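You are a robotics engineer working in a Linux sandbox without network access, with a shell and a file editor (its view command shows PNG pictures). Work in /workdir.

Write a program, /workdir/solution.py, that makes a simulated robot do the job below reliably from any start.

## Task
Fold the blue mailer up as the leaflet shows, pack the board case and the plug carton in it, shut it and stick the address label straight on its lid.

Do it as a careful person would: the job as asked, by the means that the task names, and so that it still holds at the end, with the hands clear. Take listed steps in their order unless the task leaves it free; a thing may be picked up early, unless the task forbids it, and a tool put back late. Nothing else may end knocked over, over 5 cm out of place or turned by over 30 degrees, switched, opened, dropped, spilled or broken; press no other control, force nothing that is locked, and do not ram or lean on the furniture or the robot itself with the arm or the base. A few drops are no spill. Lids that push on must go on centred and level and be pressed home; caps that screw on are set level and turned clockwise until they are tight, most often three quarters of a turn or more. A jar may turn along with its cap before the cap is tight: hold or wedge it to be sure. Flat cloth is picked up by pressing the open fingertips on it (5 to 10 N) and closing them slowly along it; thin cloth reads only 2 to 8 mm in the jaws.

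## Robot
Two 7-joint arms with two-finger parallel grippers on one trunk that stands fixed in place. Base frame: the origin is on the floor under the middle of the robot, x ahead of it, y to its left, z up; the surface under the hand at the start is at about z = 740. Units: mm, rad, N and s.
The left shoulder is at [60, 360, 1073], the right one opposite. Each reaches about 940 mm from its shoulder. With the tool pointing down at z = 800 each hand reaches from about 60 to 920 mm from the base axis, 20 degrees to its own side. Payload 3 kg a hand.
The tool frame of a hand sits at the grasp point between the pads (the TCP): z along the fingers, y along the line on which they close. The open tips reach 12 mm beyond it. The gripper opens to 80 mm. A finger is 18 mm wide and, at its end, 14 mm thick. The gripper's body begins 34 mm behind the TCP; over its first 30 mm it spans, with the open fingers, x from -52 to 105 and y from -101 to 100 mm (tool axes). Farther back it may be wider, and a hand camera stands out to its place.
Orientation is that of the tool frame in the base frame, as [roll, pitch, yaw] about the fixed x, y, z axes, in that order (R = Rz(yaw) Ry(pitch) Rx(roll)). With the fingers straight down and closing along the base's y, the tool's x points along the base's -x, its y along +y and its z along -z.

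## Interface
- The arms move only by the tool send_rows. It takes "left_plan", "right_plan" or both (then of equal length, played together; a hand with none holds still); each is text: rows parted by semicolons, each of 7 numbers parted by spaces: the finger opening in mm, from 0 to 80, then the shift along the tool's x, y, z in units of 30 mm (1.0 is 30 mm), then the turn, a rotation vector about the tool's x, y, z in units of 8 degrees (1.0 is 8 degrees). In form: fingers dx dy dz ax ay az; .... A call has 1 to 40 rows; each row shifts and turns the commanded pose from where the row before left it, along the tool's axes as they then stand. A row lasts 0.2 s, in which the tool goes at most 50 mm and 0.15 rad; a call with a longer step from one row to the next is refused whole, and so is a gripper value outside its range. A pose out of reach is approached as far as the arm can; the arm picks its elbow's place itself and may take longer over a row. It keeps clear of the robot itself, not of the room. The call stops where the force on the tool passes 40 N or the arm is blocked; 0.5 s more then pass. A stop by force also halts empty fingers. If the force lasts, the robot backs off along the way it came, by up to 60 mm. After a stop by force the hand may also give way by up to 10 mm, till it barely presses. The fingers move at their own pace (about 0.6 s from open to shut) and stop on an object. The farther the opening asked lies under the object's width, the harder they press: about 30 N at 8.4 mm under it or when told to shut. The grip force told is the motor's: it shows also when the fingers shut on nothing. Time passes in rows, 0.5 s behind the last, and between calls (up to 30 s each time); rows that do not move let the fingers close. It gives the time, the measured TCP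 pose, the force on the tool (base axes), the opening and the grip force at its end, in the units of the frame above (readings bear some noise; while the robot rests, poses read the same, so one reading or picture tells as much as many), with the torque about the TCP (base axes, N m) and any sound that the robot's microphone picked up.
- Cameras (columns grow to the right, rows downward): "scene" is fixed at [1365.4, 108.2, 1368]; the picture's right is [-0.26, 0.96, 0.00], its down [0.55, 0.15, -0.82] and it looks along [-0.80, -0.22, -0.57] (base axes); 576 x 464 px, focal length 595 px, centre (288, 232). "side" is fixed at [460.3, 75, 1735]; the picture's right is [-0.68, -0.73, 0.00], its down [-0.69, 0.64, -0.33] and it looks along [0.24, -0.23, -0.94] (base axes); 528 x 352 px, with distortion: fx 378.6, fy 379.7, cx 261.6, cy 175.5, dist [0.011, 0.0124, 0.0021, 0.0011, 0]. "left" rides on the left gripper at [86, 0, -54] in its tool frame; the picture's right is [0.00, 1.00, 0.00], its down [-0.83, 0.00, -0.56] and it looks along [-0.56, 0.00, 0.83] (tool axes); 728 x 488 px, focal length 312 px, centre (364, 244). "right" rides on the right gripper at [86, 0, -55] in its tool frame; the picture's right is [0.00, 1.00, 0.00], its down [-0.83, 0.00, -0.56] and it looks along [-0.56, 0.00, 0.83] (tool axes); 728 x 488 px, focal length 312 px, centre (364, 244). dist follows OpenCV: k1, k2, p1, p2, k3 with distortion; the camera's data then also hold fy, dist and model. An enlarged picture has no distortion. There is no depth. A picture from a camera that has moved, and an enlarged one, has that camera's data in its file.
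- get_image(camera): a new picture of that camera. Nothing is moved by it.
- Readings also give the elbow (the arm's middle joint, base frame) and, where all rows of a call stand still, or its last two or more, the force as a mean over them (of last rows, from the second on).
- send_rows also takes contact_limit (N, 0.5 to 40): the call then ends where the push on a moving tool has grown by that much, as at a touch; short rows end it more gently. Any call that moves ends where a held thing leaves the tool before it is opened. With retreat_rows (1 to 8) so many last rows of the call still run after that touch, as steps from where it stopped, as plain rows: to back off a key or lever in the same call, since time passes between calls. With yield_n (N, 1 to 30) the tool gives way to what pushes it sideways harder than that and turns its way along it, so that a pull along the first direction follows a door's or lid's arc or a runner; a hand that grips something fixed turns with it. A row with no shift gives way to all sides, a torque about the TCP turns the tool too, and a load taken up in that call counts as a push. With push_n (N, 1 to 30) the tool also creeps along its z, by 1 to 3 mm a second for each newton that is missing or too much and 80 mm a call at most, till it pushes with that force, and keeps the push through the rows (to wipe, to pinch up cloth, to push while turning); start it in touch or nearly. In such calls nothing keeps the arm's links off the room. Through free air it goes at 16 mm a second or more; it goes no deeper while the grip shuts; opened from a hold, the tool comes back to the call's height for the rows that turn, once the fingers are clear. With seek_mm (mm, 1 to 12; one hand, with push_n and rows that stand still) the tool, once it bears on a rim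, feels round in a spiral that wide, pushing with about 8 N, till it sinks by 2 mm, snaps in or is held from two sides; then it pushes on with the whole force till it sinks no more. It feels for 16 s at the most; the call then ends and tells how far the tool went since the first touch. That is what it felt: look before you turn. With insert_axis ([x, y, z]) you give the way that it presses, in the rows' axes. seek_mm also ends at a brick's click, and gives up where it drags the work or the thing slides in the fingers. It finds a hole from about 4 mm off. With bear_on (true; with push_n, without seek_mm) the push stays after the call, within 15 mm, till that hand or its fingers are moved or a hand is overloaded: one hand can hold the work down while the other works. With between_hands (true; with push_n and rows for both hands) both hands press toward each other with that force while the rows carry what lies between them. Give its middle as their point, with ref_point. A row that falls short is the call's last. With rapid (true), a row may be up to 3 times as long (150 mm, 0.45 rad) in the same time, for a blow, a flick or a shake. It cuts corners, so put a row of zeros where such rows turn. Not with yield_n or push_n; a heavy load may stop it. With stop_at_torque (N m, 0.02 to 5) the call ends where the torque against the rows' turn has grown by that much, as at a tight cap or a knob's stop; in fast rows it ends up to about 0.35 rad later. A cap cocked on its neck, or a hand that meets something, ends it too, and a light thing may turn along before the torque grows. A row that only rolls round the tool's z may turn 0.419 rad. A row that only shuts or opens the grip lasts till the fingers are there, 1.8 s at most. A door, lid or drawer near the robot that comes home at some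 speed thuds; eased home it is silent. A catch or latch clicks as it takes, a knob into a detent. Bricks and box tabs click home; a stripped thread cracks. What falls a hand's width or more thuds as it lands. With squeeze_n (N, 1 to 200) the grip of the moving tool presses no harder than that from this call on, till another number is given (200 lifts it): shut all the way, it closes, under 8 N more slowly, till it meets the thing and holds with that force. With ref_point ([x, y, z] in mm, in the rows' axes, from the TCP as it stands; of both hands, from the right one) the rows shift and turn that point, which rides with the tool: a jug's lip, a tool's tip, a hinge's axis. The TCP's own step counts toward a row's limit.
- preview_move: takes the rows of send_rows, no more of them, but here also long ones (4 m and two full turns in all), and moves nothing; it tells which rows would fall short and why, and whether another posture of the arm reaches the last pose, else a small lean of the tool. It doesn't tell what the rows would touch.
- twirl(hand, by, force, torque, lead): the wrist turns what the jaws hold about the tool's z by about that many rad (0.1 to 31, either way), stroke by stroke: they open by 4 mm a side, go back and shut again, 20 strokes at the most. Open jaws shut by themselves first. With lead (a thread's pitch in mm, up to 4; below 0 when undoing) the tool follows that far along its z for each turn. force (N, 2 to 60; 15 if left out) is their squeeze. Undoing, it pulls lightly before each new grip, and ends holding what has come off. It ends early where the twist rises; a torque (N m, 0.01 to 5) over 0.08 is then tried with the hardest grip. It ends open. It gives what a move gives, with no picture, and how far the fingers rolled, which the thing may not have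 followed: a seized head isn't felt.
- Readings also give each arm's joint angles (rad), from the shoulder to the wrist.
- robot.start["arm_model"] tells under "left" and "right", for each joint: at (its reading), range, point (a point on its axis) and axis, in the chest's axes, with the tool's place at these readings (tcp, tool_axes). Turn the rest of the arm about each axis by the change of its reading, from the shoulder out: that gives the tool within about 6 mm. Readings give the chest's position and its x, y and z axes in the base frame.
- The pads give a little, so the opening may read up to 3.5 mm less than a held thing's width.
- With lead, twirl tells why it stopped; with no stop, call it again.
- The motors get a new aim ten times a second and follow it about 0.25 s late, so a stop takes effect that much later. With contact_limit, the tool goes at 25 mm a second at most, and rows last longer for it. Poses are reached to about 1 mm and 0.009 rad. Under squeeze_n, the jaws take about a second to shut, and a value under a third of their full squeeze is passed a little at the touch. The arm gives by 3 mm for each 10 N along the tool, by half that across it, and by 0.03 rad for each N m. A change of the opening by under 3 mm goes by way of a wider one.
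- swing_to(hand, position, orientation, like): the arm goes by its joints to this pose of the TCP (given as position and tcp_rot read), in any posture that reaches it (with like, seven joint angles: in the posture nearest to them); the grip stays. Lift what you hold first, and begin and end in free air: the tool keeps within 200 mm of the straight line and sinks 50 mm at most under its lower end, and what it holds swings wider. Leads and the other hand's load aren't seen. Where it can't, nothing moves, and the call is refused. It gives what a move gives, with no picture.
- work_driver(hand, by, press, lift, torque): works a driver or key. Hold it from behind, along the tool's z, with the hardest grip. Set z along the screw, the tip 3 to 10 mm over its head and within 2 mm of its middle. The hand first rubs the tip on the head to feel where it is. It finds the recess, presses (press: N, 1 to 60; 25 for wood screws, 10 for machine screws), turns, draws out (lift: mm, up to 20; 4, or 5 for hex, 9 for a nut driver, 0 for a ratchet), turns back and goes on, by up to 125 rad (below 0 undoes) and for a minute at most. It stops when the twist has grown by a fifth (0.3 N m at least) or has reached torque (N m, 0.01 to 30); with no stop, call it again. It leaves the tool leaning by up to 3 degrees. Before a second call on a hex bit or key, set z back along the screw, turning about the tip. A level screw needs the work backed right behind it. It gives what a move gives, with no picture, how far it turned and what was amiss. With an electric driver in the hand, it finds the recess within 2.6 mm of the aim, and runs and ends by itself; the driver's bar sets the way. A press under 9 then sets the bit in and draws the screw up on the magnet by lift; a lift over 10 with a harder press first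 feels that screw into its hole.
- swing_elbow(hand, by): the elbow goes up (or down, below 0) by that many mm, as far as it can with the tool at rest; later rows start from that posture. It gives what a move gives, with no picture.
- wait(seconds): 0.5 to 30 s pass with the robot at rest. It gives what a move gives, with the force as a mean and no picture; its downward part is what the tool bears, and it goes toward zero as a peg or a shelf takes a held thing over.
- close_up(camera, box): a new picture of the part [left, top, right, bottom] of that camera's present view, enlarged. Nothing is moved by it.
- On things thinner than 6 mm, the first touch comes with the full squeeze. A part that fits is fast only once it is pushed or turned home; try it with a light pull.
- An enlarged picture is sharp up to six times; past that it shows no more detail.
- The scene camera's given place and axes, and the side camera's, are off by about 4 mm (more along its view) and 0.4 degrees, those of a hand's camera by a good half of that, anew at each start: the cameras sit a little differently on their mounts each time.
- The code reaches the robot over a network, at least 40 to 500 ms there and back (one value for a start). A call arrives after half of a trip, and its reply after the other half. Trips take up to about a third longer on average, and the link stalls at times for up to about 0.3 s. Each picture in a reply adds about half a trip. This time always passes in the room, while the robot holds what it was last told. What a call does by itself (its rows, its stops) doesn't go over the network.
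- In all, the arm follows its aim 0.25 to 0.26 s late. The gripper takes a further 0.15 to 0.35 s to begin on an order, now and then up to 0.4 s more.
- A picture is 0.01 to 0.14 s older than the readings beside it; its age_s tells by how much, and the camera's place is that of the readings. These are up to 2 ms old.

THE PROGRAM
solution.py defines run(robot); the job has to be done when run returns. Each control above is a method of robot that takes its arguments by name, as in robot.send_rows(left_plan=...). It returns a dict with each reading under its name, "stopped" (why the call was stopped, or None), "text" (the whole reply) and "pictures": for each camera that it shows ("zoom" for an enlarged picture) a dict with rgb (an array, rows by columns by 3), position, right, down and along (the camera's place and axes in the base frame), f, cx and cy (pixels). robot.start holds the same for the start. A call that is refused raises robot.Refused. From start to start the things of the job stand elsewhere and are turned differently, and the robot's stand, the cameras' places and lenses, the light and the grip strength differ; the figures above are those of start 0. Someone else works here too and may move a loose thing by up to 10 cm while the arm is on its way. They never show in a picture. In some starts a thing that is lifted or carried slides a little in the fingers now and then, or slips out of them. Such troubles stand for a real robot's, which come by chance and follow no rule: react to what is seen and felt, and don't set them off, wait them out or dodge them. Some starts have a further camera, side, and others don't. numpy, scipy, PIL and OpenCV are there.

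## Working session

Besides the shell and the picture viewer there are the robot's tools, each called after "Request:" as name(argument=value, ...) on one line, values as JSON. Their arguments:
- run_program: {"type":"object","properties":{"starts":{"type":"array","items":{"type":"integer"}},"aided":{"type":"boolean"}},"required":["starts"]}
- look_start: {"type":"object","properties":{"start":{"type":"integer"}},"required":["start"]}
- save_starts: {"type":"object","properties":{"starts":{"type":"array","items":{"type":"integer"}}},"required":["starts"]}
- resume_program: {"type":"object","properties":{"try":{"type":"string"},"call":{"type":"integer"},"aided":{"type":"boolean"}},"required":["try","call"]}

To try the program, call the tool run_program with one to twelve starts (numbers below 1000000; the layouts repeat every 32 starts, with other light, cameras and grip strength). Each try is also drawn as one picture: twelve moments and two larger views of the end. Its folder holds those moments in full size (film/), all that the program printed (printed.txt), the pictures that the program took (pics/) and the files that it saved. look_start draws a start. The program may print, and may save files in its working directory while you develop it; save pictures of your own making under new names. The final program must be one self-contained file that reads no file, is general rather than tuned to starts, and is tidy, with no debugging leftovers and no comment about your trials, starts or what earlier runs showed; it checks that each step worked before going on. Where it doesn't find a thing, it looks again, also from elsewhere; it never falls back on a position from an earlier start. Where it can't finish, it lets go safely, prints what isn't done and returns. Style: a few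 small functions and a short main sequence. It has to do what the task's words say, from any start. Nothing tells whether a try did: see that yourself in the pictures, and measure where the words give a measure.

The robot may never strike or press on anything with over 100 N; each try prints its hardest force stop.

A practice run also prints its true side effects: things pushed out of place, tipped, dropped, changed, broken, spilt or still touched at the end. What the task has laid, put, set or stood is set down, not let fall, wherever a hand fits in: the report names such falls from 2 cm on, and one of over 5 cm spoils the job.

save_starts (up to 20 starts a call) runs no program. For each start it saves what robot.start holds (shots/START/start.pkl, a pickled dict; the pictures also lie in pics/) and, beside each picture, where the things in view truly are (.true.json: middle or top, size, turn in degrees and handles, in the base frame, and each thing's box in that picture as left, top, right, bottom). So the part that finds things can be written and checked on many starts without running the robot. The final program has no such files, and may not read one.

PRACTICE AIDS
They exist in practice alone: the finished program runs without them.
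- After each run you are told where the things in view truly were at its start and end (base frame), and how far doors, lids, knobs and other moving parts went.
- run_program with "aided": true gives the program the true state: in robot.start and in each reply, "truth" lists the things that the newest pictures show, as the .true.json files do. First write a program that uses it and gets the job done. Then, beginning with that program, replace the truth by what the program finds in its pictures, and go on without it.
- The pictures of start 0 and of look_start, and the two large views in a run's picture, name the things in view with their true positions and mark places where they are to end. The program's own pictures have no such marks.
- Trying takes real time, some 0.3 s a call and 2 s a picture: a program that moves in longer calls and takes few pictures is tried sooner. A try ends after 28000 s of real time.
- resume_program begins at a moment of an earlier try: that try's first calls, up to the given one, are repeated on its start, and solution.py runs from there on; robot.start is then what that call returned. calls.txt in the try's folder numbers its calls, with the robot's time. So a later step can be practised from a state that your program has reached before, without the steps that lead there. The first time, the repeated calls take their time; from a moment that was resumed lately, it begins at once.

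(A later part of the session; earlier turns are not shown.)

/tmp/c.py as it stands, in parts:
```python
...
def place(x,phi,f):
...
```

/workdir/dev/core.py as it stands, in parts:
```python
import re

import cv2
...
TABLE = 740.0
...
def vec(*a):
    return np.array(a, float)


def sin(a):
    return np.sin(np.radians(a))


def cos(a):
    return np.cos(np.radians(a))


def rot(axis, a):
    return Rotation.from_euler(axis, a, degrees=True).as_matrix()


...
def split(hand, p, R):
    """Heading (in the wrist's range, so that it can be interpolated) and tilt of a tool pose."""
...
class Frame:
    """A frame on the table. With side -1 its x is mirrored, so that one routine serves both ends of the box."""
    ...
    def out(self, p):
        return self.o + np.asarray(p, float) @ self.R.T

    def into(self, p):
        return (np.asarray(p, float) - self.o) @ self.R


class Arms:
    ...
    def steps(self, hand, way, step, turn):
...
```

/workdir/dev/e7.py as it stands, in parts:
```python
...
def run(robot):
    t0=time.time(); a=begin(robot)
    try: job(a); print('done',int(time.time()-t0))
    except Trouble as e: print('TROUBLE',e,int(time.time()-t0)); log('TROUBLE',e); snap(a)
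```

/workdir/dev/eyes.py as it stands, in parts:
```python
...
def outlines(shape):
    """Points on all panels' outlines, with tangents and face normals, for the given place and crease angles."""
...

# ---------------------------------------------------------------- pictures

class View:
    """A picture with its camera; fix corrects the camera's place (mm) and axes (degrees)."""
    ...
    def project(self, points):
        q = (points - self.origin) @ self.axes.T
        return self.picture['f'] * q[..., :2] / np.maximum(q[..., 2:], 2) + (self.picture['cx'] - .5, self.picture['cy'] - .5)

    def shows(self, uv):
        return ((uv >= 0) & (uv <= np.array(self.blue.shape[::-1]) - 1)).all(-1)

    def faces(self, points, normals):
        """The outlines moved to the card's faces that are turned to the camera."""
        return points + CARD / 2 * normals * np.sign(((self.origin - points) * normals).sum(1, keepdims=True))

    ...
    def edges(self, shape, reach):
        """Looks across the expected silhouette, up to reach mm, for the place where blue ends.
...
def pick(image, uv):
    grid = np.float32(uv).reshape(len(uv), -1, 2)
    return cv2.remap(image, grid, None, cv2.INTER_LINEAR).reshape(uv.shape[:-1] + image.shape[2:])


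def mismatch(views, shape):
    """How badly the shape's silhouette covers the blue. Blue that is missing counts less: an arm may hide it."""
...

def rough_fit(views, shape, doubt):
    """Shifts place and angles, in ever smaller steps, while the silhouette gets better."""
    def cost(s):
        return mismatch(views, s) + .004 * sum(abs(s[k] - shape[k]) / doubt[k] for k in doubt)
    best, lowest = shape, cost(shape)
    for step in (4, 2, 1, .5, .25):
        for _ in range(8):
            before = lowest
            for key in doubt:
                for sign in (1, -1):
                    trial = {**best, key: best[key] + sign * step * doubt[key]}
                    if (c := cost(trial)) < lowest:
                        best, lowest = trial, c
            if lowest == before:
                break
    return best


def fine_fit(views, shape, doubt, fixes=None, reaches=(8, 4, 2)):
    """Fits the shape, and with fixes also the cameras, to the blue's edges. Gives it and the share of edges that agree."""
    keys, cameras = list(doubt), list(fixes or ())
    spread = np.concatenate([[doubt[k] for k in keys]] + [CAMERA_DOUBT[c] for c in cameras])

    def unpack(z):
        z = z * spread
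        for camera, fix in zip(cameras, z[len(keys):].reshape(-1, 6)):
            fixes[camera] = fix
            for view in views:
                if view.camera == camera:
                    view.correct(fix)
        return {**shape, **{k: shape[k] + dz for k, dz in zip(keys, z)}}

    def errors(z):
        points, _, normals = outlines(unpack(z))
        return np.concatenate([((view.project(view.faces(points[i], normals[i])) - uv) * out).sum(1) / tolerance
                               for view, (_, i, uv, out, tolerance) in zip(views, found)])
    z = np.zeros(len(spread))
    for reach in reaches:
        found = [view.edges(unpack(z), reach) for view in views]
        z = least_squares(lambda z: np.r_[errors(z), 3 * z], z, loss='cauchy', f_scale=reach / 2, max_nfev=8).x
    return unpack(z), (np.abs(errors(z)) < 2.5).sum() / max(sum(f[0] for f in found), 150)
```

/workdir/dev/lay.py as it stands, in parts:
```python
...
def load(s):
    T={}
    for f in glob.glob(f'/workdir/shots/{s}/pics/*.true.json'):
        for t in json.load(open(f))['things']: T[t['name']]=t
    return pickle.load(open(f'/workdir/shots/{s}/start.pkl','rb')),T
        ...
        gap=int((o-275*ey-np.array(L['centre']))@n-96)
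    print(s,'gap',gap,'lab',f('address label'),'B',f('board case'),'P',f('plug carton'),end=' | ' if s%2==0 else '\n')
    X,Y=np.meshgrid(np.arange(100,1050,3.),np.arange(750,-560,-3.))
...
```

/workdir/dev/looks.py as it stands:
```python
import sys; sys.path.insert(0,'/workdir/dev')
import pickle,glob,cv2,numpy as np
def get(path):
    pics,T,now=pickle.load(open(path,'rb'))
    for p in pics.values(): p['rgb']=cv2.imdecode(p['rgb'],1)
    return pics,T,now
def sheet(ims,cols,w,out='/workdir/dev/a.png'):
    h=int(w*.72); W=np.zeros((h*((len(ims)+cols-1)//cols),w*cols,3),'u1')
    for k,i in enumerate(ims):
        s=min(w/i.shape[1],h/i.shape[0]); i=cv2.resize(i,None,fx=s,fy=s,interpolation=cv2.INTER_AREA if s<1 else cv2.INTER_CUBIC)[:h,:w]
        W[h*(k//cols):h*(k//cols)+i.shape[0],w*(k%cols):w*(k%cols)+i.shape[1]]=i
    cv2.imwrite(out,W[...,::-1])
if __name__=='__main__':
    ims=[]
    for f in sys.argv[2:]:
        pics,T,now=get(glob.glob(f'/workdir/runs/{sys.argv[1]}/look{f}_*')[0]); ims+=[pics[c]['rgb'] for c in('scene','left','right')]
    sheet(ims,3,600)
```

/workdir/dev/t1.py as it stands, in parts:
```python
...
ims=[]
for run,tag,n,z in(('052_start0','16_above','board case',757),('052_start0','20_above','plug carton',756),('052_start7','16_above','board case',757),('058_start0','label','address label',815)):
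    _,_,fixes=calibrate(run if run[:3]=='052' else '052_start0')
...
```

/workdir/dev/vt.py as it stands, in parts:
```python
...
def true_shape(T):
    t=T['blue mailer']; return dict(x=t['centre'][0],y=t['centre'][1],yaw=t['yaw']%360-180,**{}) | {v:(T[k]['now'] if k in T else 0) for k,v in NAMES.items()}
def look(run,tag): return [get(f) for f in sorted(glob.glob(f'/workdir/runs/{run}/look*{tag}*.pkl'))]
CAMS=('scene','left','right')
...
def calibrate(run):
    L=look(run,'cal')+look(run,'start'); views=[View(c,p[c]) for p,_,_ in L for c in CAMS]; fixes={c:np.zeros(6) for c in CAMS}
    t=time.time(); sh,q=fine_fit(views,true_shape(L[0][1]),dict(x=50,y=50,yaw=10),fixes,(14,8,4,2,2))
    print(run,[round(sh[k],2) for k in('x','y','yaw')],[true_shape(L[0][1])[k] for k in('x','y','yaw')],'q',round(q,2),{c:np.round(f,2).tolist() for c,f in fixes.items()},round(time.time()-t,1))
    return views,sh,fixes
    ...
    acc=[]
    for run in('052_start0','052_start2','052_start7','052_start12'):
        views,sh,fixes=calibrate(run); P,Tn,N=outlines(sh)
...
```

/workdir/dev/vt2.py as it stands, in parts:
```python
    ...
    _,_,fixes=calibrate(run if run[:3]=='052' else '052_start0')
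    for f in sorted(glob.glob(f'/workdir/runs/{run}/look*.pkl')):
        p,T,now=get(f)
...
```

View /workdir/dev/a.png

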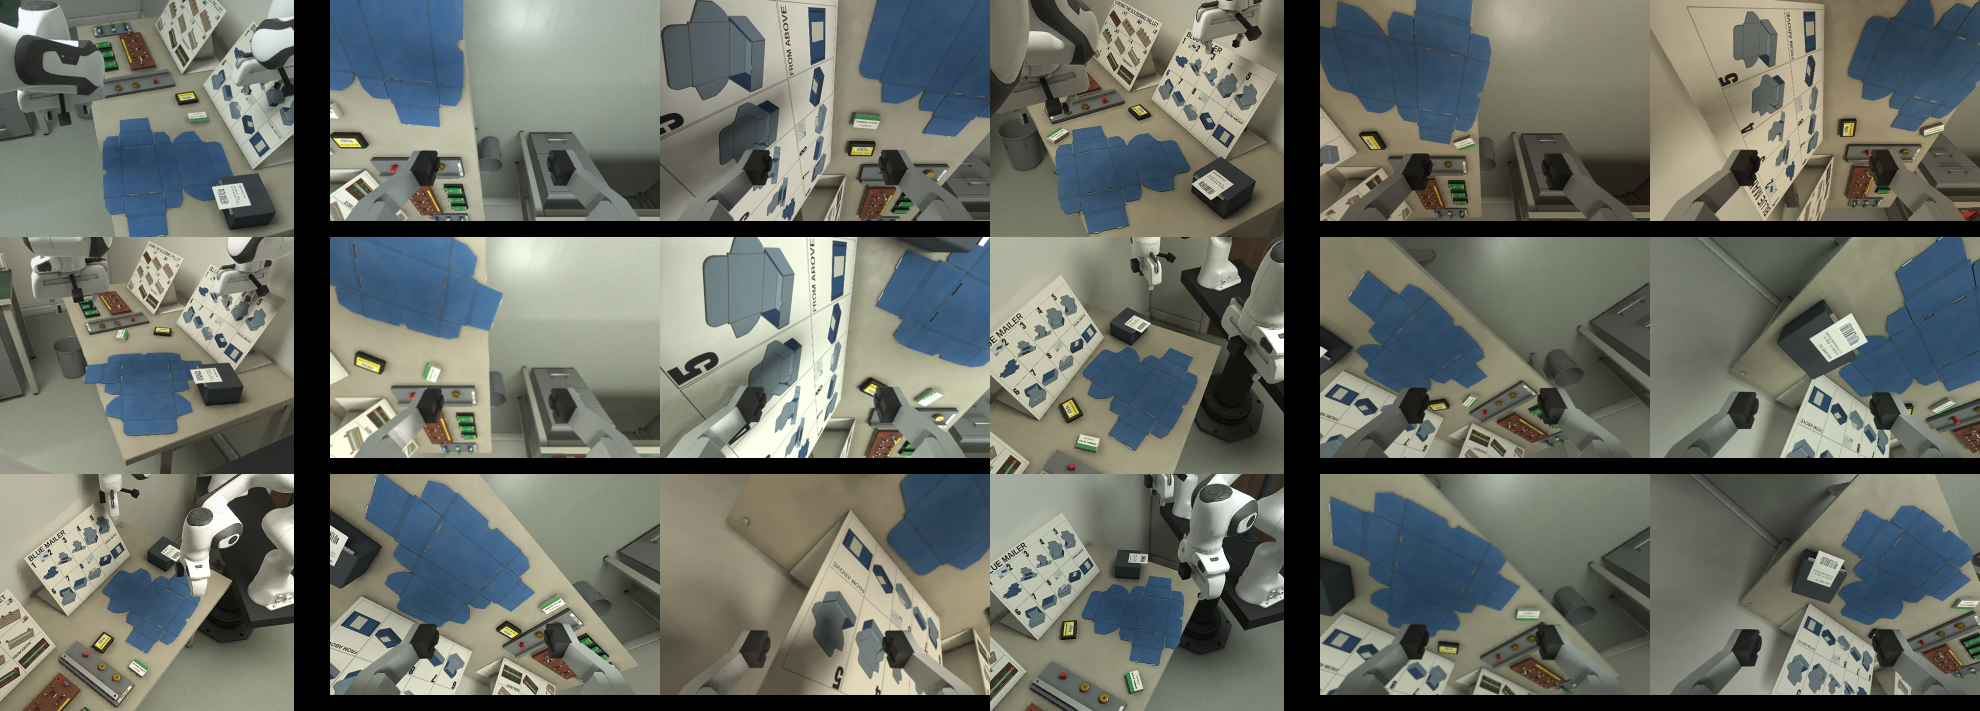

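```bash
cd /workdir/dev && python3 - <<'E'
s=open('eyes.py').read()
a=s.index('def rough_fit'); b=s.index('def fine_fit')
s=s[:a]+'''def descend(cost, start, steps, scales=(4, 2, 1, .5, .25)):
    """Changes one value at a time, in ever smaller steps, while the cost falls."""
    best, lowest = start, cost(start)
    for scale in scales:
        for _ in range(8):
            before = lowest
            for key, sign in itertools.product(steps, (1, -1)):
                trial = {**best, key: best[key] + sign * scale * steps[key]}
                if (c := cost(trial)) < lowest:
                    best, lowest = trial, c
            if lowest == before:
                break
    return best


def rough_fit(views, shape, doubt):
    return descend(lambda s: mismatch(views, s) + .004 * sum(abs(s[k] - shape[k]) / doubt[k] for k in doubt), shape, doubt)


'''+s[b:]
s+='''

def from_above(view, image, middle, half, grain):
    """An image of the view, redrawn on the level plane through middle; also gives each pixel's place."""
    x, y = np.meshgrid(*[np.arange(-half, half + 1, grain)] * 2)
    places = middle + np.dstack([x, y, 0 * x])
    return pick(image, view.project(places)), places


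def flat_guesses(views):
    """Places for the flat blank, all round the middle of the largest patch of blue."""
    blue, places = max((from_above(v, v.blue, vec(550, 0, TABLE), 700, 5) for v in views), key=lambda found: found[0].sum())
    _, _, stats, middles = cv2.connectedComponentsWithStats(cv2.blur(blue, (3, 3)).round().astype(np.uint8))
    if len(stats) < 2:
        return []
    u, v = middles[1 + stats[1:, 4].argmax()].astype(int)
    return [dict(x=places[v, u, 0] - 48 * sin(a), y=places[v, u, 1] + 48 * cos(a), yaw=a) for a in range(-180, 180, 8)]


def table_edge(views, label):
    """The table's edge that the label points to, as a frame abreast of the label. The table is redder than the floor."""
    def step(angle, distances):
        frame, total = Frame(label.o, label.yaw + angle), 0
        line = np.dstack(np.meshgrid(np.arange(-60, 600, 8.), distances, 0)[:3])
        for view, warmth in zip(views, warmths):
            inner, outer = (view.project(frame.out(line + (0, d, 0))) for d in (-7, 7))
            clear = view.shows(inner) & view.shows(outer) & (pick(view.blue, inner) + pick(view.blue, outer) == 0)
            total += (np.clip(pick(warmth, inner) - pick(warmth, outer), -.02, .02) * clear).sum(1)
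        return cv2.blur(total, (1, 5)).max(), angle, distances[cv2.blur(total, (1, 5)).argmax()]
    warmths = [(c[..., 0] - c[..., 1]) / (c.sum(2) + 30) for c in (cv2.blur(v.rgb, (3, 3)) for v in views)]
    _, angle, distance = max(step(a, np.arange(150, 450, 2.)) for a in range(-40, 41))
    return Frame(Frame(label.o, label.yaw + angle).out((0, distance, 0)), label.yaw + angle)


# ---------------------------------------------------------------- the printed things

WOOD, BLUE, BLACK, WHITE, GREY = (135, 125, 100), (45, 80, 130), (38, 40, 42), (205, 205, 185), (150, 150, 135)
PRINTS = {      # name: height of its top, and its patches from the lowest up as half width, y from, y to, colour
    'board case': (17, [(38, -27, 27, BLACK), (29.7, -17, 17, (180, 165, 40)), (21, -14, 0, GREY)]),
    'plug carton': (16, [(31.5, -19.7, 19.7, WHITE), (31.5, 8, 19.7, (55, 130, 65))]),
    'address label': (0, [(33, -42, 42, WHITE), (23, 12, 28, (110, 110, 100))])}
FEEDER = 75.0


def paint(name, points, ground):
    """The colours that the thing shows at points of its own frame. The label's barcode end overhangs its dark feeder."""
    colours = np.full(points.shape, ground, np.float32)
    for half, low, high, colour in [(60, -100, 18, BLACK)] * (name == 'address label' and ground == WOOD) + PRINTS[name][1]:
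        colours[(np.abs(points[..., 0]) <= half) & (points[..., 1] >= low) & (points[..., 1] <= high)] = colour
    return colours


def match(view, name, middle, within, ground):
    """The best place for the thing's print in a view, on the level plane through middle; gives likeness and frame."""
    half, _, high, _ = PRINTS[name][1][0]
    size = 3 * int(max(half, high) / 3 + 3)
    picture, places = from_above(view, cv2.blur(view.rgb, (2, 2), anchor=(1, 1)), middle, within + size, 3)
    square, guesses = from_above(view, view.rgb, np.zeros(3), size, 3)[1], []
    for yaw in range(-180, 180, 12):
        scores = cv2.matchTemplate(picture, paint(name, square @ rot('z', yaw), ground), cv2.TM_CCOEFF_NORMED)
        _, score, _, (u, v) = cv2.minMaxLoc(scores)
        guesses.append((score, yaw, *places[v + size // 3, u + size // 3, :2]))
    points = np.dstack(np.meshgrid(np.arange(-half - 6, half + 6.1, 1.), np.arange(-high - 6, high + 6.1, 1.), 0))
    colours = paint(name, points, ground).ravel()

    def likeness(s):
        seen = pick(view.rgb, view.project(Frame((s['x'], s['y'], middle[2]), s['yaw']).out(points)))
        return np.corrcoef(seen.ravel() + np.linspace(0, 1, seen.size), colours)[0, 1]
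    fits = [descend(lambda s: -likeness(s), dict(x=x, y=y, yaw=yaw), dict(x=.6, y=.6, yaw=.8)) for _, yaw, x, y in sorted(guesses)[-4:]]
    best = max(fits, key=likeness)
    return likeness(best), Frame((best['x'], best['y'], TABLE), best['yaw'])
'''
open('eyes.py','w').write(s)
c=open('core.py').read()
if 'itertools' not in c: open('core.py','w').write(c.replace('import re\n','import itertools\nimport re\n'))
E
cat > vt3.py <<'E'
from vt import *
from lay import load
def wrap(a): return (a+180)%360-180
for n in map(int,sys.argv[1:]):
    d,T=load(n); views=[View(c,d['pictures'][c]) for c in CAMS]; t=time.time(); tr=true_shape(T)
    g=min(flat_guesses(views),key=lambda s:mismatch(views,s)); doubt=dict(x=8,y=8,yaw=3)
    g=rough_fit(views,g,doubt); fixes={c:np.zeros(6) for c in CAMS}; s,q=fine_fit(views,g,doubt,fixes,(14,8,4,2))
    o=f"{n} M{np.array([s['x']-tr['x'],s['y']-tr['y'],wrap(s['yaw']-tr['yaw'])])} q{q:.2f} {time.time()-t:.1f}s "; t=time.time()
    for name,z in(('board case',17),('plug carton',16),('address label',75)):
        o+=name.split()[1]
        for v in views:
            k,f=match(v,name,vec(s['x'],s['y'],740+z),480,WOOD); tt=T.get(name)
            e=np.array([*(f.o-tt['centre'])[:2],wrap(f.yaw-tt['yaw']+180*(z>50))])
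            o+=f" {k:.2f}"+(str(e.round().astype(int)).replace('  ',' ') if abs(e[:2]).max()<25 else 'X')
            if v.camera=='scene': lab=f
        o+=' '
    o+=f'{time.time()-t:.1f}s '; t=time.time(); E=table_edge(views,lab)
    if 'leaflet' in T: lf=T['leaflet']; F=Frame((*lf['centre'][:2],740),lf['yaw']+180); o+=f"edge {F.into(E.o)[1]-553:.0f} {wrap(E.yaw-F.yaw):.0f}"
    else: o+=f'edge {E.o} {E.yaw:.0f}'
    print(o,f'{time.time()-t:.1f}s')
E
(python3 vt3.py $(seq 0 15) > /tmp/v1.txt &  python3 vt3.py $(seq 16 31) > /tmp/v2.txt; wait); cat /tmp/v1.txt /tmp/v2.txt | cut -c1-260
```

```text
0 M[-1.1 -0.  -0.3] q0.95 4.5s case 0.71[-4 3 1] 0.68[-4 3 0] 0.72[-3 3 0] carton 0.86[-3 1 -1] 0.90[-2 1 -1] 0.86[-2 2 -1] label 0.82[0 2 0] 0.60X 0.75[1 3 0] 12.0s edge -0 0 1.2s
1 M[-1.9  0.  -0.3] q0.96 5.1s case 0.71[-4 4 -1] 0.63[-4 3 0] 0.71[-4 2 -1] carton 0.89[-3 2 0] 0.73X 0.87[-3 3 0] label 0.84[1 1 1] 0.61X 0.63X 10.2s edge -3 -0 1.2s
2 M[ 1.4  1.2 -0.4] q0.95 1.7s case 0.77[-1 3 0] 0.63[-1 4 0] 0.66[0 3 0] carton 0.87[-2 0 0] 0.90[-1 0 0] 0.80X label 0.80[3 2 0] 0.61X 0.53X 11.2s edge -2 1 1.5s
3 M[3.7 3.3 0.3] q0.87 1.7s case 0.74[ 1 5 -1] 0.69[0 5 0] 0.68[ 0 6 -1] carton 0.89[2 2 0] 0.86[1 3 0] 0.81[0 3 1] label 0.84[ 4 5 -1] 0.50X 0.53X 12.8s edge 9 -1 1.4s
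4 M[ 1.6  4.3 -0. ] q0.99 5.4s case 0.69[0 7 0] 0.78[0 6 0] 0.73[ 0 7 -1] carton 0.82[-1 3 0] 0.84[0 3 0] 0.84[0 3 1] label 0.80[4 5 0] 0.49X 0.53X 12.4s edge 5 0 2.1s
5 M[1.1 1.  0.1] q0.99 2.5s case 0.75[-1 4 0] 0.73[-1 4 0] 0.68[-1 4 1] carton 0.83[-2 2 0] 0.85[-2 2 0] 0.78[-1 3 -1] label 0.82[ 2 4 -1] 0.54X 0.56X 15.1s edge 3 -0 1.9s
6 M[ 0.2  2.4 -0.3] q0.96 3.4s case 0.71[-1 5 0] 0.70[-1 4 -1] 0.73[-1 5 -1] carton 0.86[-1 2 0] 0.89[0 2 0] 0.82[-14  0 180] label 0.83[ 3 3 -1] 0.65X 0.50X 15.9s edge 2 0 2.4s
7 M[ 2.   1.5 -0.4] q0.94 4.8s case 0.72[1 3 0] 0.70[ 1 3 -1] 0.68[1 3 1] carton 0.88[-1 -1 -1] 0.85[0 0 0] 0.87[1 0 0] label 0.82[3 1 0] 0.58X 0.56[24 4 -4] 15.8s edge 3 0 1.4s
8 M[-1.4  2.7 -0.2] q0.98 2.9s case 0.76[-3 5 0] 0.74[-3 4 -1] 0.68[-3 4 0] carton 0.86[-4 4 0] 0.82[-4 4 0] 0.87[-3 5 0] label 0.84[ 1 5 -1] 0.57X 0.48X 15.2s edge 8 -1 1.4s
9 M[0.5 0.1 0.2] q0.99 3.2s case 0.77[ 0 1 -1] 0.37X 0.71[-2 1 -1] carton 0.82[-1 -1 0] 0.83[-1 -1 1] 0.86[-1 -1 0] label 0.84[4 1 0] 0.58X 0.54X 15.6s edge -0 0 1.7s
10 M[ 1.1  1.5 -0.5] q0.99 5.0s case 0.69[-2 4 1] 0.71[-2 3 1] 0.72[-1 3 1] carton 0.87[-3 1 0] 0.81X 0.75X label 0.82[ 2 3 -1] 0.60X 0.54X 16.1s edge 9 -2 1.2s
11 M[ 0.4 -0.6  0.1] q0.99 3.5s case 0.73[-1 3 0] 0.71[-3 3 1] 0.74[-2 2 0] carton 0.87[-3 1 0] 0.92[-1 1 0] 0.88[-2 1 0] label 0.82[2 2 0] 0.51X 0.54X 13.3s edge -0 0 1.7s
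12 M[ 0.7 -2.7 -0.2] q0.98 2.8s case 0.72[-2 0 0] 0.75[-1 -1 1] 0.73[-1 0 0] carton 0.81[-3 -2 0] 0.90[-1 -2 0] 0.83[-1 -1 0] label 0.79[ 2 0 -1] 0.62X 0.53X 14.1s edge -12 1 1.5s
13 M[-2.2 -1.3 -0.2] q0.97 5.6s case 0.68[-4 2 0] 0.70[-3 1 0] 0.73[-3 1 0] carton 0.83[-4 -1 0] 0.88[-2 -1 1] 0.86[-3 -1 0] label 0.79[1 1 0] 0.56X 0.55X 11.1s edge 5 -2 1.0s
14 M[-0.8  0.4  0.3] q0.92 2.6s case 0.75[-3 2 -1] 0.65[-3 1 0] 0.29X carton 0.84[-4 -1 0] 0.88[-3 -1 0] 0.83[ -10 -11 -180] label 0.82[-1 3 -1] 0.63X 0.84[-1 4 0] 10.5s edge [314.2 132.  740. ] 45 1.0s
15 M[ 1.9 -2.5  0.1] q0.97 1.3s case 0.71[1 1 0] 0.64[1 0 0] 0.69[ 2 -1 0] carton 0.81[ 0 -1 0] 0.87[ 1 -1 0] 0.78[ 0 -1 -5] label 0.83[ 5 -1 0] 0.49X 0.54X 9.5s edge -1 0 1.0s
16 M[ 1.4 -0.4 -0.3] q0.89 4.8s case 0.77[-1 1 0] 0.69[-1 2 -1] 0.66[-1 1 0] carton 0.88[-1 -1 0] 0.90[-2 -1 0] 0.76X label 0.83[3 0 0] 0.55X 0.74[4 2 0] 10.9s edge -5 -0 1.2s
17 M[-2.1 -3.7  0.1] q0.95 3.8s case 0.76[-3 -1 0] 0.71[-5 -2 1] 0.75[-3 -1 1] carton 0.87[-5 -4 1] 0.91[-4 -4 1] 0.83[-9 0 1] label 0.83[ 0 -3 -1] 0.54X 0.61X 10.4s edge -3 -1 0.9s
18 M[-1.3 -1.3 -0.1] q0.91 2.1s case 0.75[-3 -2 0] 0.64[-4 -3 0] 0.44X carton 0.81[-3 -4 0] 0.86[-3 -4 0] 0.75X label 0.80[-1 0 0] 0.58X 0.41X 11.8s edge 4 -1 1.0s
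19 M[ 1.1  0.6 -0.2] q0.99 2.2s case 0.74[-1 3 0] 0.65[-1 3 0] 0.69[-1 2 0] carton 0.77[-2 0 0] 0.89[0 0 0] 0.87[-1 0 0] label 0.84[ 3 3 -1] 0.59X 0.64X 13.4s edge 6 -1 1.4s
20 M[-0.8  3.3 -0.2] q0.97 4.8s case 0.69[-2 3 -1] 0.69[-2 4 -1] 0.72[-2 4 -1] carton 0.87[-3 1 0] 0.90[-2 2 0] 0.89[-2 2 0] label 0.83[ 0 4 -1] 0.51X 0.62X 12.1s edge 5 0 1.5s
21 M[-0.2 -2.8  0.2] q0.97 3.1s case 0.72[-2 1 0] 0.72[-2 0 1] 0.68[-2 1 0] carton 0.84[-4 -2 0] 0.86[-2 -2 0] 0.87[-2 -1 0] label 0.84[ 3 -2 0] 0.59X 0.79[ 3 -1 0] 15.2s edge [408.2 114.1 740. ] 1 1.7s
22 M[1.2 0.5 0.3] q0.99 2.4s case 0.72[-1 3 0] 0.41X 0.70[-1 2 0] carton 0.86[-1 1 0] 0.81X 0.87[-1 2 0] label 0.85[3 2 0] 0.52X 0.57X 16.8s edge 3 -0 1.7s
23 M[ 0.4  1.2 -0.5] q0.99 2.6s case 0.76[-2 4 0] 0.74[-2 3 0] 0.69[-2 4 -1] carton 0.87[-2 1 0] 0.90[-2 1 0] 0.86[-2 1 0] label 0.84[2 3 0] 0.53X 0.52X 14.2s edge 3 -0 1.3s
24 M[-0.2  1.2 -0.2] q0.92 2.9s case 0.73[-2 3 0] 0.69[-3 3 0] 0.65[-2 3 0] carton 0.85[-4 1 0] 0.80X 0.78X label 0.86[0 3 0] 0.49X 0.59[ 10  4 -16] 16.7s edge -4 1 1.4s
25 M[ 0.2  2.4 -0.5] q0.93 2.9s case 0.76[-1 6 -1] 0.72[-2 4 0] 0.74[-1 5 0] carton 0.82[-2 3 0] 0.87[-2 3 0] 0.75X label 0.83[2 3 0] 0.54X 0.49X 15.6s edge 1 1 1.7s
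26 M[ 2.5  1.7 -0.5] q0.95 2.2s case 0.70[1 3 0] 0.69[0 2 0] 0.72[1 2 0] carton 0.82[1 1 0] 0.89[2 0 0] 0.85[2 1 0] label 0.80[3 2 0] 0.47X 0.59X 15.7s edge -3 1 1.6s
27 M[ 0.9 -0.4 -0.1] q0.97 3.3s case 0.74[-2 -1 1] 0.73[-1 -2 0] 0.44X carton 0.80[ 0 -3 0] 0.90[ 1 -2 0] 0.84[ 1 -3 0] label 0.82[0 2 0] 0.62X 0.84[1 3 0] 13.8s edge [276.1 305.  740. ] 45 1.1s
28 M[ 2.5  2.1 -0.5] q0.98 4.2s case 0.71[ 0 3 -1] 0.80[1 3 0] 0.72[ 0 4 -1] carton 0.84[ 11  5 180] 0.89[0 1 0] 0.82[0 2 0] label 0.81[ 4 3 -1] 0.49X 0.51X 13.6s edge 1 -1 1.6s
29 M[-2.9  2.3 -0.3] q0.97 2.4s case 0.77[-4 4 0] 0.80[-4 4 0] 0.74[-4 4 -1] carton 0.87[-5 2 0] 0.90[-4 2 1] 0.89[-4 3 0] label 0.86[-2 4 0] 0.45X 0.53X 12.8s edge 3 0 1.0s
30 M[-0.7 -0.9 -0.2] q0.94 4.4s case 0.72[-3 0 1] 0.72[-1 0 -1] 0.45[-11 -10 -6] carton 0.88[-4 -2 0] 0.92[-2 -3 0] 0.75[-4 -3 -5] label 0.85[ 2 -1 0] 0.52X 0.55X 10.8s edge -4 0 0.9s
31 M[ 2.2  1.3 -0.5] q0.95 1.9s case 0.73[0 3 0] 0.76[0 3 1] 0.65[0 4 0] carton 0.84[-1 1 0] 0.82X 0.84[0 2 1] label 0.87[3 3 0] 0.55X 0.75[4 4 0] 10.1s edge -3 1 1.0s
```

```bash
cd /workdir/dev && python3 - <<'E'
s=open('eyes.py').read()
a=s.index('def paint(')
s=s[:a]+'''CONTRAST = np.float32([[.33, .33, .33], [2, -2, 0], [.5, .5, -1]])      # brightness, red to green, yellow to blue


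def paint(name, points, ground):
    """The colours that the thing shows at points of its own frame. The label's barcode end overhangs its dark feeder."""
    colours = np.full(points.shape, ground, np.float32)
    for half, low, high, colour in [(60, -100, 18, BLACK)] * (name == 'address label' and ground == WOOD) + PRINTS[name][1]:
        colours[(np.abs(points[..., 0]) <= half) & (points[..., 1] >= low) & (points[..., 1] <= high)] = colour
    return cv2.transform(colours, CONTRAST)


def match(view, name, middle, within, ground):
    """The best place for the thing's print in a view, on the level plane through middle; gives likeness and frame."""
    half, _, high, _ = PRINTS[name][1][0]
    size = 4 * int(max(half, high) / 4 + 3)
    detail = view.picture['f'] / np.linalg.norm(middle - view.origin)
    image = cv2.transform(cv2.GaussianBlur(view.rgb, (0, 0), detail), CONTRAST)
    picture, places = from_above(view, image, middle, within + size, 4)
    square, guesses = from_above(view, image, np.zeros(3), size, 4)[1], []
    for yaw in range(-180, 180, 15):
        scores = cv2.matchTemplate(picture, paint(name, square @ rot('z', yaw), ground), cv2.TM_CCOEFF_NORMED)
        _, score, _, (u, v) = cv2.minMaxLoc(scores)
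        guesses.append((score, yaw, *places[v + size // 4, u + size // 4, :2]))
    points = np.dstack(np.meshgrid(np.arange(-half - 6, half + 6.1, .5), np.arange(-high - 6, high + 6.1, .5), 0))
    colours, points = cv2.GaussianBlur(paint(name, points, ground), (0, 0), 2.5)[::3, ::3].copy(), points[::3, ::3].copy()

    def likeness(s):
        seen = pick(image, view.project(Frame((s['x'], s['y'], middle[2]), s['yaw']).out(points)))
        return cv2.matchTemplate(seen, colours, cv2.TM_CCOEFF_NORMED)[0, 0]
    fits = [descend(lambda s: -likeness(s), dict(x=x, y=y, yaw=yaw), dict(x=.7, y=.7, yaw=1)) for _, yaw, x, y in sorted(guesses)[-2:]]
    best = max(fits, key=likeness)
    return likeness(best), Frame((best['x'], best['y'], TABLE), best['yaw'])
'''
s=s.replace("FEEDER = 75.0\n\n\nCONTRAST","FEEDER = 75.0\nCONTRAST")
open('eyes.py','w').write(s)
E
cat > vt4.py <<'E'
from vt import *
def wrap(a): return (a+180)%360-180
for run in('052_start0','052_start2','058_start0'):
    _,_,fixes=calibrate(run if run[:3]=='052' else '052_start0')
    for f in sorted(glob.glob(f'/workdir/runs/{run}/look*.pkl')):
        tag=f.split('_')[-1][:-4]
        if tag not in('start','above','packed','label','end','dragged'): continue
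        p,T,_=get(f); views=[View(c,p[c],fixes[c]) for c in CAMS]; o=tag+' '; t=time.time()
        for name in('board case','plug carton','address label'):
            tt=T[name]; z=tt['centre'][2]+PRINTS[name][0]/2; o+=name.split()[1]
            inbox=np.linalg.norm(vec(*tt['centre'][:2])-T['blue mailer']['centre'][:2])<80
            for v in views:
                k,fr=match(v,name,vec(*tt['centre'][:2],z),40,BLUE if inbox else WOOD)
                e=np.array([*(fr.o-tt['centre'])[:2],wrap(fr.yaw-tt['yaw']+180*(z>780))])
                o+=f" {k:.2f}"+(str(e.round(1)).replace('  ',' ') if abs(e[:2]).max()<12 and k>.6 else 'X')
            o+=' '
        print(o,'%.1f'%(time.time()-t))
E
python3 vt4.py | cut -c1-250; (python3 vt3.py $(seq 0 2 15) > /tmp/v1.txt &  python3 vt3.py $(seq 16 2 31) > /tmp/v2.txt; wait); cat /tmp/v1.txt /tmp/v2.txt | cut -c1-260
```

```text
052_start0 [np.float64(618.32), np.float64(-43.39), np.float64(8.55)] [619.0, -42.0, 9.0] q 0.96 {'scene': [-3.01, -3.57, 10.49, 0.05, -0.1, -0.12], 'left': [-3.53, -1.28, 0.38, 0.3, 0.07, -0.26], 'right': [2.41, 0.45, -0.72, 0.17, 0.48, 0.08]} 2.3
start case 0.80[-4.5 0.7 0.8] 0.74[-2.6 0.2 0.2] 0.78[-1.6 1.4 0.5] carton 0.94[-3.3 -0.5 -0.5] 0.94[-1.4 -0.5 -1. ] 0.93[-1.9 0. -0.5] label 0.86[ 0.5 0.3 -0.5] 0.07X 0.83[ 1.  1.2 -1. ]  2.5
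dragged case 0.76[-3.1 0.5 0.5] 0.08X 0.88[ 0.2 -1.2 0.5] carton 0.94[-3.3 -0.5 -0.5] 0.52X 0.63[-0.7 -2.9 -0.5] label 0.86[ 0.5 0.2 -0.5] 0.00X 0.00X  2.2
above case 0.79[-3.3 0.3 0.2] 0.08X 0.92[0.7 0.7 0.2] carton 0.94[-3.3 -0.5 -0.5] 0.51X 0.79[ 0.9 -1.5 0.2] label 0.85[1.2 0.3 0.5] 0.00X 0.00X  1.9
packed case 0.24X 0.00X 0.29X carton 0.94[-3.3 -0.5 -0.5] 0.52X 0.93[-4. -0.3 -0.8] label 0.84[ 0.4 0.2 -0.8] 0.00X 0.81[ 0.4 0.3 -0.8]  1.7
dragged case 0.22X 0.00X 0.10X carton 0.89[-2.3 0. -0.5] 0.48X 0.92[ 0. -1.1 -0.5] label 0.59X 0.00X 0.00X  1.6
above case 0.21X 0.00X 0.00X carton 0.90[-3.1 -0.2 -0.2] 0.48X 0.93[-0.9 1.2 -0.2] label 0.72[  0.2  2.2 -179.5] 0.00X 0.00X  1.5
packed case 0.25X 0.00X 0.27X carton 0.25X 0.03X 0.27X label 0.84[ 0.4 0.2 -0.8] 0.00X 0.80[ 0.2 0.2 -0.5]  1.9
052_start2 [np.float64(585.55), np.float64(-33.36), np.float64(18.53)] [586.0, -33.0, 19.0] q 0.94 {'scene': [-4.82, -2.0, 4.26, -0.08, -0.17, -0.01], 'left': [1.68, -2.22, 5.2, 0.33, 0.29, -0.0], 'right': [2.43, -1.4, 2.47, 0.18, 0.06, 0.15]} 1.3
start case 0.82[-3.8 0.3 0. ] 0.70[-2.1 0. -0.2] 0.72[-1.7 1.2 0.2] carton 0.93[-3.5 -1.8 0.2] 0.96[-2.4 -0.7 0. ] 0.58X label 0.83[ 0.7 -0.2 -0.2] 0.00X 0.33X  2.0
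dragged case 0.80[-3.5 1.2 -0.2] 0.06X 0.87[-0.4 0. -0.8] carton 0.93[-3.5 -1.8 0.2] 0.93[-4.7 0.7 0. ] 0.00X label 0.42X 0.00X 0.00X  1.7
above case 0.83[-3.6 0.7 -0.2] 0.06X 0.87[-1.4 2.2 0.2] carton 0.93[-3.5 -1.9 0.5] 0.93[-4.7 0.7 0. ] 0.55X label 0.41X 0.00X 0.00X  1.8
packed case 0.24X 0.00X 0.32X carton 0.93[-3.5 -1.8 0.2] 0.93[-4.7 0.9 0. ] 0.54X label 0.41X 0.00X 0.35X  1.8
dragged case 0.27X 0.33X 0.33X carton 0.89[-4. -1.4 0.8] 0.90[-1.2 -0.5 0.5] 0.49X label 0.40X 0.31X 0.35X  2.4
above case 0.20X 0.00X 0.34X carton 0.91[-4. -1.4 0.8] 0.95[-1.6 -0.5 0.5] 0.49X label 0.54X 0.00X 0.35X  1.9
052_start0 [np.float64(618.32), np.float64(-43.39), np.float64(8.55)] [619.0, -42.0, 9.0] q 0.96 {'scene': [-3.01, -3.57, 10.49, 0.05, -0.1, -0.12], 'left': [-3.53, -1.28, 0.38, 0.3, 0.07, -0.26], 'right': [2.41, 0.45, -0.72, 0.17, 0.48, 0.08]} 1.3
label case 0.14X 0.58X 0.24X carton 0.43X 0.29X 0.25X label 0.76[1. 0.7 0. ] 0.67[0. 2.1 1. ] 0.56X  2.5
end case 0.41X 0.49X 0.11X carton 0.63X 0.49X 0.60X label 0.90[-0.2 -0.7 -0.5] 0.88[-1.8 2.3 -3.2] 0.74[-0.9 -4.5 -1.2]  2.0
0 M[-1.1 -0.  -0.3] q0.95 2.9s case 0.79[-4 3 1] 0.73[-4 3 0] 0.77[-3 3 0] carton 0.93[-3 1 0] 0.95[-2 1 -1] 0.93[-2 2 0] label 0.86[0 1 0] 0.55X 0.81[1 2 0] 6.4s edge -3 0 0.9s
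2 M[ 1.4  1.2 -0.4] q0.95 3.9s case 0.82[-2 3 0] 0.70[-1 4 0] 0.71[0 3 0] carton 0.93[-2 0 0] 0.96[-1 0 0] 0.59[-15 10 26] label 0.84[3 1 0] 0.55X 0.60X 6.7s edge -3 1 0.9s
4 M[ 1.6  4.3 -0. ] q0.99 2.3s case 0.76[-1 7 0] 0.87[0 6 0] 0.83[0 7 0] carton 0.88[0 3 0] 0.94[0 4 0] 0.93[0 3 0] label 0.84[4 5 0] 0.53X 0.46X 7.0s edge 5 0 1.0s
6 M[ 0.2  2.4 -0.3] q0.96 1.7s case 0.78[-1 5 0] 0.77[-1 4 0] 0.80[-1 5 0] carton 0.93[-1 2 0] 0.94[0 2 0] 0.80[-2 3 -2] label 0.87[3 3 0] 0.62X 0.54X 7.9s edge 6 -0 1.7s
8 M[-1.4  2.7 -0.2] q0.98 1.9s case 0.83[-3 5 0] 0.81[-3 4 0] 0.77[-3 4 0] carton 0.93[-4 4 0] 0.86[-5 5 0] 0.93[-3 4 0] label 0.89[1 5 0] 0.53X 0.59X 8.0s edge 8 -0 1.4s
10 M[ 1.1  1.5 -0.5] q0.99 1.8s case 0.77[-2 3 0] 0.78[-2 3 1] 0.80[-1 3 1] carton 0.93[-3 1 1] 0.54X 0.59X label 0.86[2 2 0] 0.52X 0.56X 7.1s edge 8 -2 0.9s
12 M[ 0.7 -2.7 -0.2] q0.98 2.0s case 0.80[-2 0 0] 0.81[-1 -1 0] 0.80[-1 0 0] carton 0.91[-2 -2 0] 0.95[-1 -2 0] 0.91[-2 -1 0] label 0.83[ 2 -1 -1] 0.56X 0.55X 8.2s edge -11 1 1.1s
14 M[-0.8  0.4  0.3] q0.92 1.7s case 0.83[-3 1 0] 0.70[-3 1 0] 0.33X carton 0.92[-4 -1 0] 0.93[-3 -1 0] 0.87[-3 0 0] label 0.86[-1 3 0] 0.66X 0.86[0 4 0] 7.2s edge [314.1 131.2 740. ] 46 1.3s
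16 M[ 1.4 -0.4 -0.3] q0.89 3.0s case 0.83[-1 1 0] 0.76[-1 1 0] 0.73[-1 1 0] carton 0.93[-1 -1 0] 0.96[-2 -1 0] 0.58X label 0.87[ 3 -1 0] 0.54X 0.75[4 1 1] 6.3s edge -4 -0 0.9s
18 M[-1.3 -1.3 -0.1] q0.91 4.2s case 0.82[-4 -3 0] 0.74[-4 -3 0] 0.35X carton 0.91[-3 -4 0] 0.96[-3 -4 0] 0.59X label 0.85[-1 0 0] 0.52X 0.51X 6.4s edge 8 -2 0.9s
20 M[-0.8  3.3 -0.2] q0.97 2.5s case 0.76[-3 3 0] 0.75[-1 3 0] 0.80[-2 4 0] carton 0.93[-3 2 0] 0.95[-2 2 0] 0.94[-2 2 0] label 0.78[ 1  7 179] 0.55X 0.68X 6.6s edge -446 155 0.8s
22 M[1.2 0.5 0.3] q0.99 1.2s case 0.79[-1 2 0] 0.46[-2 0 1] 0.77[0 3 0] carton 0.91[-1 1 0] 0.55X 0.91[-1 2 0] label 0.89[3 2 0] 0.54X 0.56X 7.2s edge 3 0 1.0s
24 M[-0.2  1.2 -0.2] q0.92 1.2s case 0.78[-3 3 1] 0.75[-3 3 0] 0.69[-2 3 0] carton 0.91[-4 1 0] 0.49X 0.62X label 0.90[0 3 0] 0.54X 0.58[ 9  8 166] 7.4s edge -4 1 1.0s
26 M[ 2.5  1.7 -0.5] q0.95 1.9s case 0.78[1 2 0] 0.77[0 2 0] 0.79[1 3 0] carton 0.91[1 1 0] 0.95[2 1 0] 0.92[2 1 0] label 0.81[ 3 1 -1] 0.54X 0.60X 8.0s edge -6 1 1.0s
28 M[ 2.5  2.1 -0.5] q0.98 1.6s case 0.78[ 0 3 -1] 0.86[1 3 0] 0.81[0 4 0] carton 0.90[-1 2 0] 0.95[0 2 0] 0.92[0 2 0] label 0.85[ 4 2 -1] 0.51X 0.56X 7.2s edge 1 -1 0.9s
30 M[-0.7 -0.9 -0.2] q0.94 2.4s case 0.73[-3 0 1] 0.77[-1 0 -1] 0.46[-4 -2 -1] carton 0.93[-4 -2 0] 0.96[-3 -2 0] 0.81[-4 -2 -2] label 0.84[ 2 -1 0] 0.54X 0.60X 7.1s edge -2 0 0.9s
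```

```bash
cd /workdir/dev && cat > vt5.py <<'E'
from vt import *
from lay import load
acc={c:[] for c in('scene','hand')}; sc=[]
for n in range(32):
    d,T=load(n); tr=true_shape(T)
    for c in CAMS:
        v=View(c,d['pictures'][c]); s,q=fine_fit([v],tr,dict(x=20,y=20,yaw=5),None,(10,6,4))
        if q<.6: continue
        P,Tn,N=outlines(s); m,i,uv,out,tol=v.edges(s,5); F=v.faces(P,N); e=((uv-v.project(F[i]))*out).sum(1); o=np.cross(Tn,N)[i]; k=((v.project(F[i]+o)-v.project(F[i]))*out).sum(1)
        if len(i)<200: continue
        r=(P[i]-P.mean(0)); A=np.c_[o[:,:2],r[:,0]*o[:,1]-r[:,1]*o[:,0],(r*o)[:,:2].sum(1),np.ones(len(i))]; y=e/k; w=(abs(y)<5)*k
        x=np.linalg.lstsq(A*w[:,None],y*w,rcond=None)[0]; sc.append((c=='scene',x[3]*100,x[4],s['x']-tr['x'],s['y']-tr['y'],(s['yaw']-tr['yaw']+180)%360-180))
sc=np.array(sc); np.set_printoptions(precision=2)
for k in(0,1): a=sc[sc[:,0]==k,1:]; print(k,len(a),a.mean(0),a.std(0))
E
python3 vt5.py
```

```text
0 43 [ 0.52 -0.18 -0.51 -1.33 -0.12] [0.63 0.19 2.28 2.65 0.31]
1 31 [ 0.62 -0.26  2.51  3.39 -0.24] [0.48 0.17 6.25 4.11 0.35]
```

```bash
cd /workdir/dev && cat > vt6.py <<'E'
from vt import *
from lay import load
import collections
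acc=collections.defaultdict(list)
for n in range(32):
    d,T=load(n); m=T['blue mailer']
    c=np.array([T[k]['centre'] for k in T if k.endswith(('left inner wall','right inner wall'))],float)
    if len(c)<2: continue
    l,r=(vec(*T[f'blue mailer {s} inner wall']['centre']) for s in('left','right')); F=Frame((l+r)/2,np.degrees(np.arctan2(*(l-r)[1::-1])))
    for k,t in T.items():
        if k.startswith('blue mailer'): acc[k].append([*F.into(t['centre'])[:2],*F.into(t.get('pivot',t['centre']))[:2]])
for k,a in acc.items(): print(k,len(a),np.mean(a,0))
E
python3 vt6.py
```

```text
Traceback (most recent call last):
  File "/workdir/dev/vt6.py", line 11, in <module>
    if k.startswith('blue mailer'): acc[k].append([*F.into(t['centre'])[:2],*F.into(t.get('pivot',t['centre']))[:2]])
                                                           ~^^^^^^^^^^
KeyError: 'centre'
```

```bash
cd /workdir/dev && sed -i "s/if k.startswith('blue mailer'):/if k.startswith('blue mailer') and 'centre' in t:/" vt6.py && python3 vt6.py
```

```text
blue mailer 2 [0.2 0.1 0.2 0.1]
blue mailer left front ear 2 [114.9  84.6  89.8  86.8]
blue mailer front wall 1 [-0.3 85.9  0.4 56.8]
blue mailer left outer wall 2 [123.3   0.2  93.4  -0.3]
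blue mailer left wall top 2 [156.1   0.3 152.2   0.3]
blue mailer left inner wall 2 [187.9   0.  159.2   0.6]
blue mailer right front ear 2 [-115.1   84.9  -90.2   87. ]
blue mailer left back ear 1 [114.7 -84.1  90.2 -86.9]
blue mailer back wall 1 [  0.3 -85.9   0.4 -56.4]
blue mailer right outer wall 2 [-123.5    0.2  -93.4    0.3]
blue mailer right inner wall 2 [-187.9   -0.  -159.     0.1]
blue mailer right wall top 1 [-156.1   -0.5 -152.    -0.1]
blue mailer right back ear 1 [-115.   -84.7  -90.   -86.5]
```

```bash
cd /workdir/dev && cat > vt7.py <<'E'
from vt import *
from lay import load
acc=[];D=[]
for n in range(32):
    d,T=load(n); tr=true_shape(T); Fr=Frame((tr['x'],tr['y'],740),tr['yaw'])
    for c in('left','right'):
        v=View(c,d['pictures'][c]); s,q=fine_fit([v],tr,dict(x=20,y=20,yaw=5),None,(10,6,4))
        if q<.6: continue
        P,Tn,N=outlines(s); m,i,uv,out,tol=v.edges(s,5); F=v.faces(P,N); e=((uv-v.project(F[i]))*out).sum(1); o=np.cross(Tn,N)[i]; k=((v.project(F[i]+o)-v.project(F[i]))*out).sum(1)
        if len(i)<150: continue
        D.append(Fr.into((s['x'],s['y'],740))[:2]); acc+=[(a,b) for a,b,c in zip(i,e/k,k) if c>.5]
print(len(D),np.mean(D,0),np.std(D,0)/len(D)**.5)
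acc=np.array(acc); P0,T0,N0=outlines(dict(x=0,y=0,yaw=0)); O0=np.cross(T0,N0); sh=O0[:,:2]@np.mean(D,0)
last=None;row=[]
for j in range(len(P0)+1):
    if j==len(P0) or last is None or (T0[j]!=T0[last]).any():
        if any(np.isfinite(row)): print(list(PANELS)[np.searchsorted(CUTS,last,'right')],P0[last,:2],P0[j-1,:2],'%.1f'%np.nanmedian(row),end=' | ')
        last=j;row=[]
    m=acc[acc[:,0]==j,1]; row.append(np.mean(m)+sh[j] if len(m)>5 else np.nan)
E
python3 vt7.py
```

```text
56 [-0.4 -0.7] [0.3 0.4]
front [90.  58.7] [ 90.  112.1] -0.1 | front [ 87.5 114.5] [ 13.5 114.5] -0.3 | front [ 10.2 112.6] [  8.8 108.9] 0.1 | front [  6.5 106.2] [  3.5 104.8] -0.1 | front [  0. 104.] [  0. 104.] -0.3 | front [ -3.5 104.8] [ -6.5 106.2] -0.6 | front [ -8.8 108.9] [-10.2 112.6] -0.8 | front [-13.5 114.5] [-87.5 114.5] -0.3 | front [-90.  112.1] [-90.   58.7] 0.2 | back [  90.  -113.5] [ 90.  -58.8] -1.1 | back [-90.  -58.8] [ -90.  -113.5] 0.2 | lid [  82.  -222.5] [  82.  -118.5] -0.9 | lid [ -82.  -118.5] [ -82.  -222.5] 0.0 | lid [ -79.5 -225. ] [  79.5 -225. ] -0.9 | flap [  57.7 -274.6] [  64.7 -273. ] 1.1 | flap [  67.6 -271.2] [  72.4 -265.7] 0.4 | flap [  74.1 -262.2] [  76.  -254.1] 0.5 | flap [  76.5 -249.8] [  76.5 -227.2] -0.0 | flap [ -76.5 -227.2] [ -76.5 -249.8] 0.6 | flap [ -76.  -254.1] [ -74.1 -262.2] 1.1 | flap [ -72.4 -265.7] [ -67.6 -271.2] 1.3 | flap [ -64.7 -273. ] [ -57.7 -274.6] 1.4 | flap [ -53.6 -275. ] [138.7  59. ] 1.5 | ('front ear', 1) [141.   61.4] [141.  95.] -0.1 | ('front ear', 1) [138.9  98.5] [118.1 109.3] -0.5 | ('front ear', 1) [113.8 110.5] [ 92.2 111.9] 0.0 | ('back ear', 1) [  92.2 -111.9] [ 113.8 -110.5] 1.2 | ('back ear', 1) [ 118.1 -109.3] [138.9 -98.5] 0.5 | ('back ear', 1) [141. -95.] [141.  -61.4] -0.1 | ('wing', 1) [  84.2 -215.2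] [ 128.8 -198.8] 1.5 | ('wing', 1) [ 131.  -195.8] [ 131.  -165.2] -0.3 | ('wing', 1) [ 129.8 -161.1] [ 120.7 -145.4] -1.1 | ('wing', 1) [ 117.9 -141.8] [ 105.1 -127.8] -0.9 | ('wing', 1) [ 101.6 -124.9] [  89.9 -118.6] -1.2 | ('side', 1) [ 95.8 -57. ] [149.9 -57. ] 1.0 | ('side', 1) [152.4 -54.5] [152.4  54.5] -1.1 | ('side', 1) [149.9  57. ] [95.8 57. ] -0.2 | ('rim', 1) [153.9 -53.4] [157.  -53.4] 0.7 | ('rim', 1) [157.   53.4] [153.9  53.4] -0.8 | ('lining', 1) [160.8 -52.9] [211.7 -50.1] 1.0 | ('lining', 1) [214.  -47.6] [214.   47.6] 0.0 | ('lining', 1) [211.7  50.1] [160.8  52.9] -0.3 | ('front ear', -1) [-92.2 111.9] [-113.8  110.5] 0.2 | ('front ear', -1) [-118.1  109.3] [-138.9   98.5] 0.1 | ('front ear', -1) [-141.   95.] [-141.    61.4] 0.8 | ('front ear', -1) [-138.7   59. ] [-92.3  59. ] -0.3 | ('back ear', -1) [-92.3 -59. ] [-138.7  -59. ] -1.5 | ('back ear', -1) [-141.   -61.4] [-141.  -95.] 0.8 | ('back ear', -1) [-138.9  -98.5] [-118.1 -109.3] 1.2 | ('back ear', -1) [-113.8 -110.5] [ -92.2 -111.9] 1.3 | ('wing', -1) [ -89.9 -118.6] [-101.6 -124.9] -0.9 | ('wing', -1) [-105.1 -127.8] [-117.9 -141.8] -0.4 | ('wing', -1) [-120.7 -145.4] [-129.8 -161.1] -0.3 | ('wing', -1) [-131.  -165.2] [-131.  -195.8] 0.3 | ('wing', -1) [-128.8 -198.8] [ -84.2 -215.2] 2.1 | ('side', -1) [-95.8  57. ] [-149.9   57. ] 0.1 | ('side', -1) [-152.4   54.5] [-152.4  -54.5] 0.4 | ('side', -1) [-149.9  -57. ] [-95.8 -57. ] 1.2 | ('rim', -1) [-153.9   53.4] [-157.    53.4] -0.5 | ('rim', -1) [-157.   -53.4] [-153.9  -53.4] 0.7 | ('lining', -1) [-160.8   52.9] [-211.7   50.1] 0.1 | ('lining', -1) [-214.    47.6] [-214.   -47.6] 1.1 | ('lining', -1) [-211.7  -50.1] [-160.8  -52.9] 1.1 | 
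```

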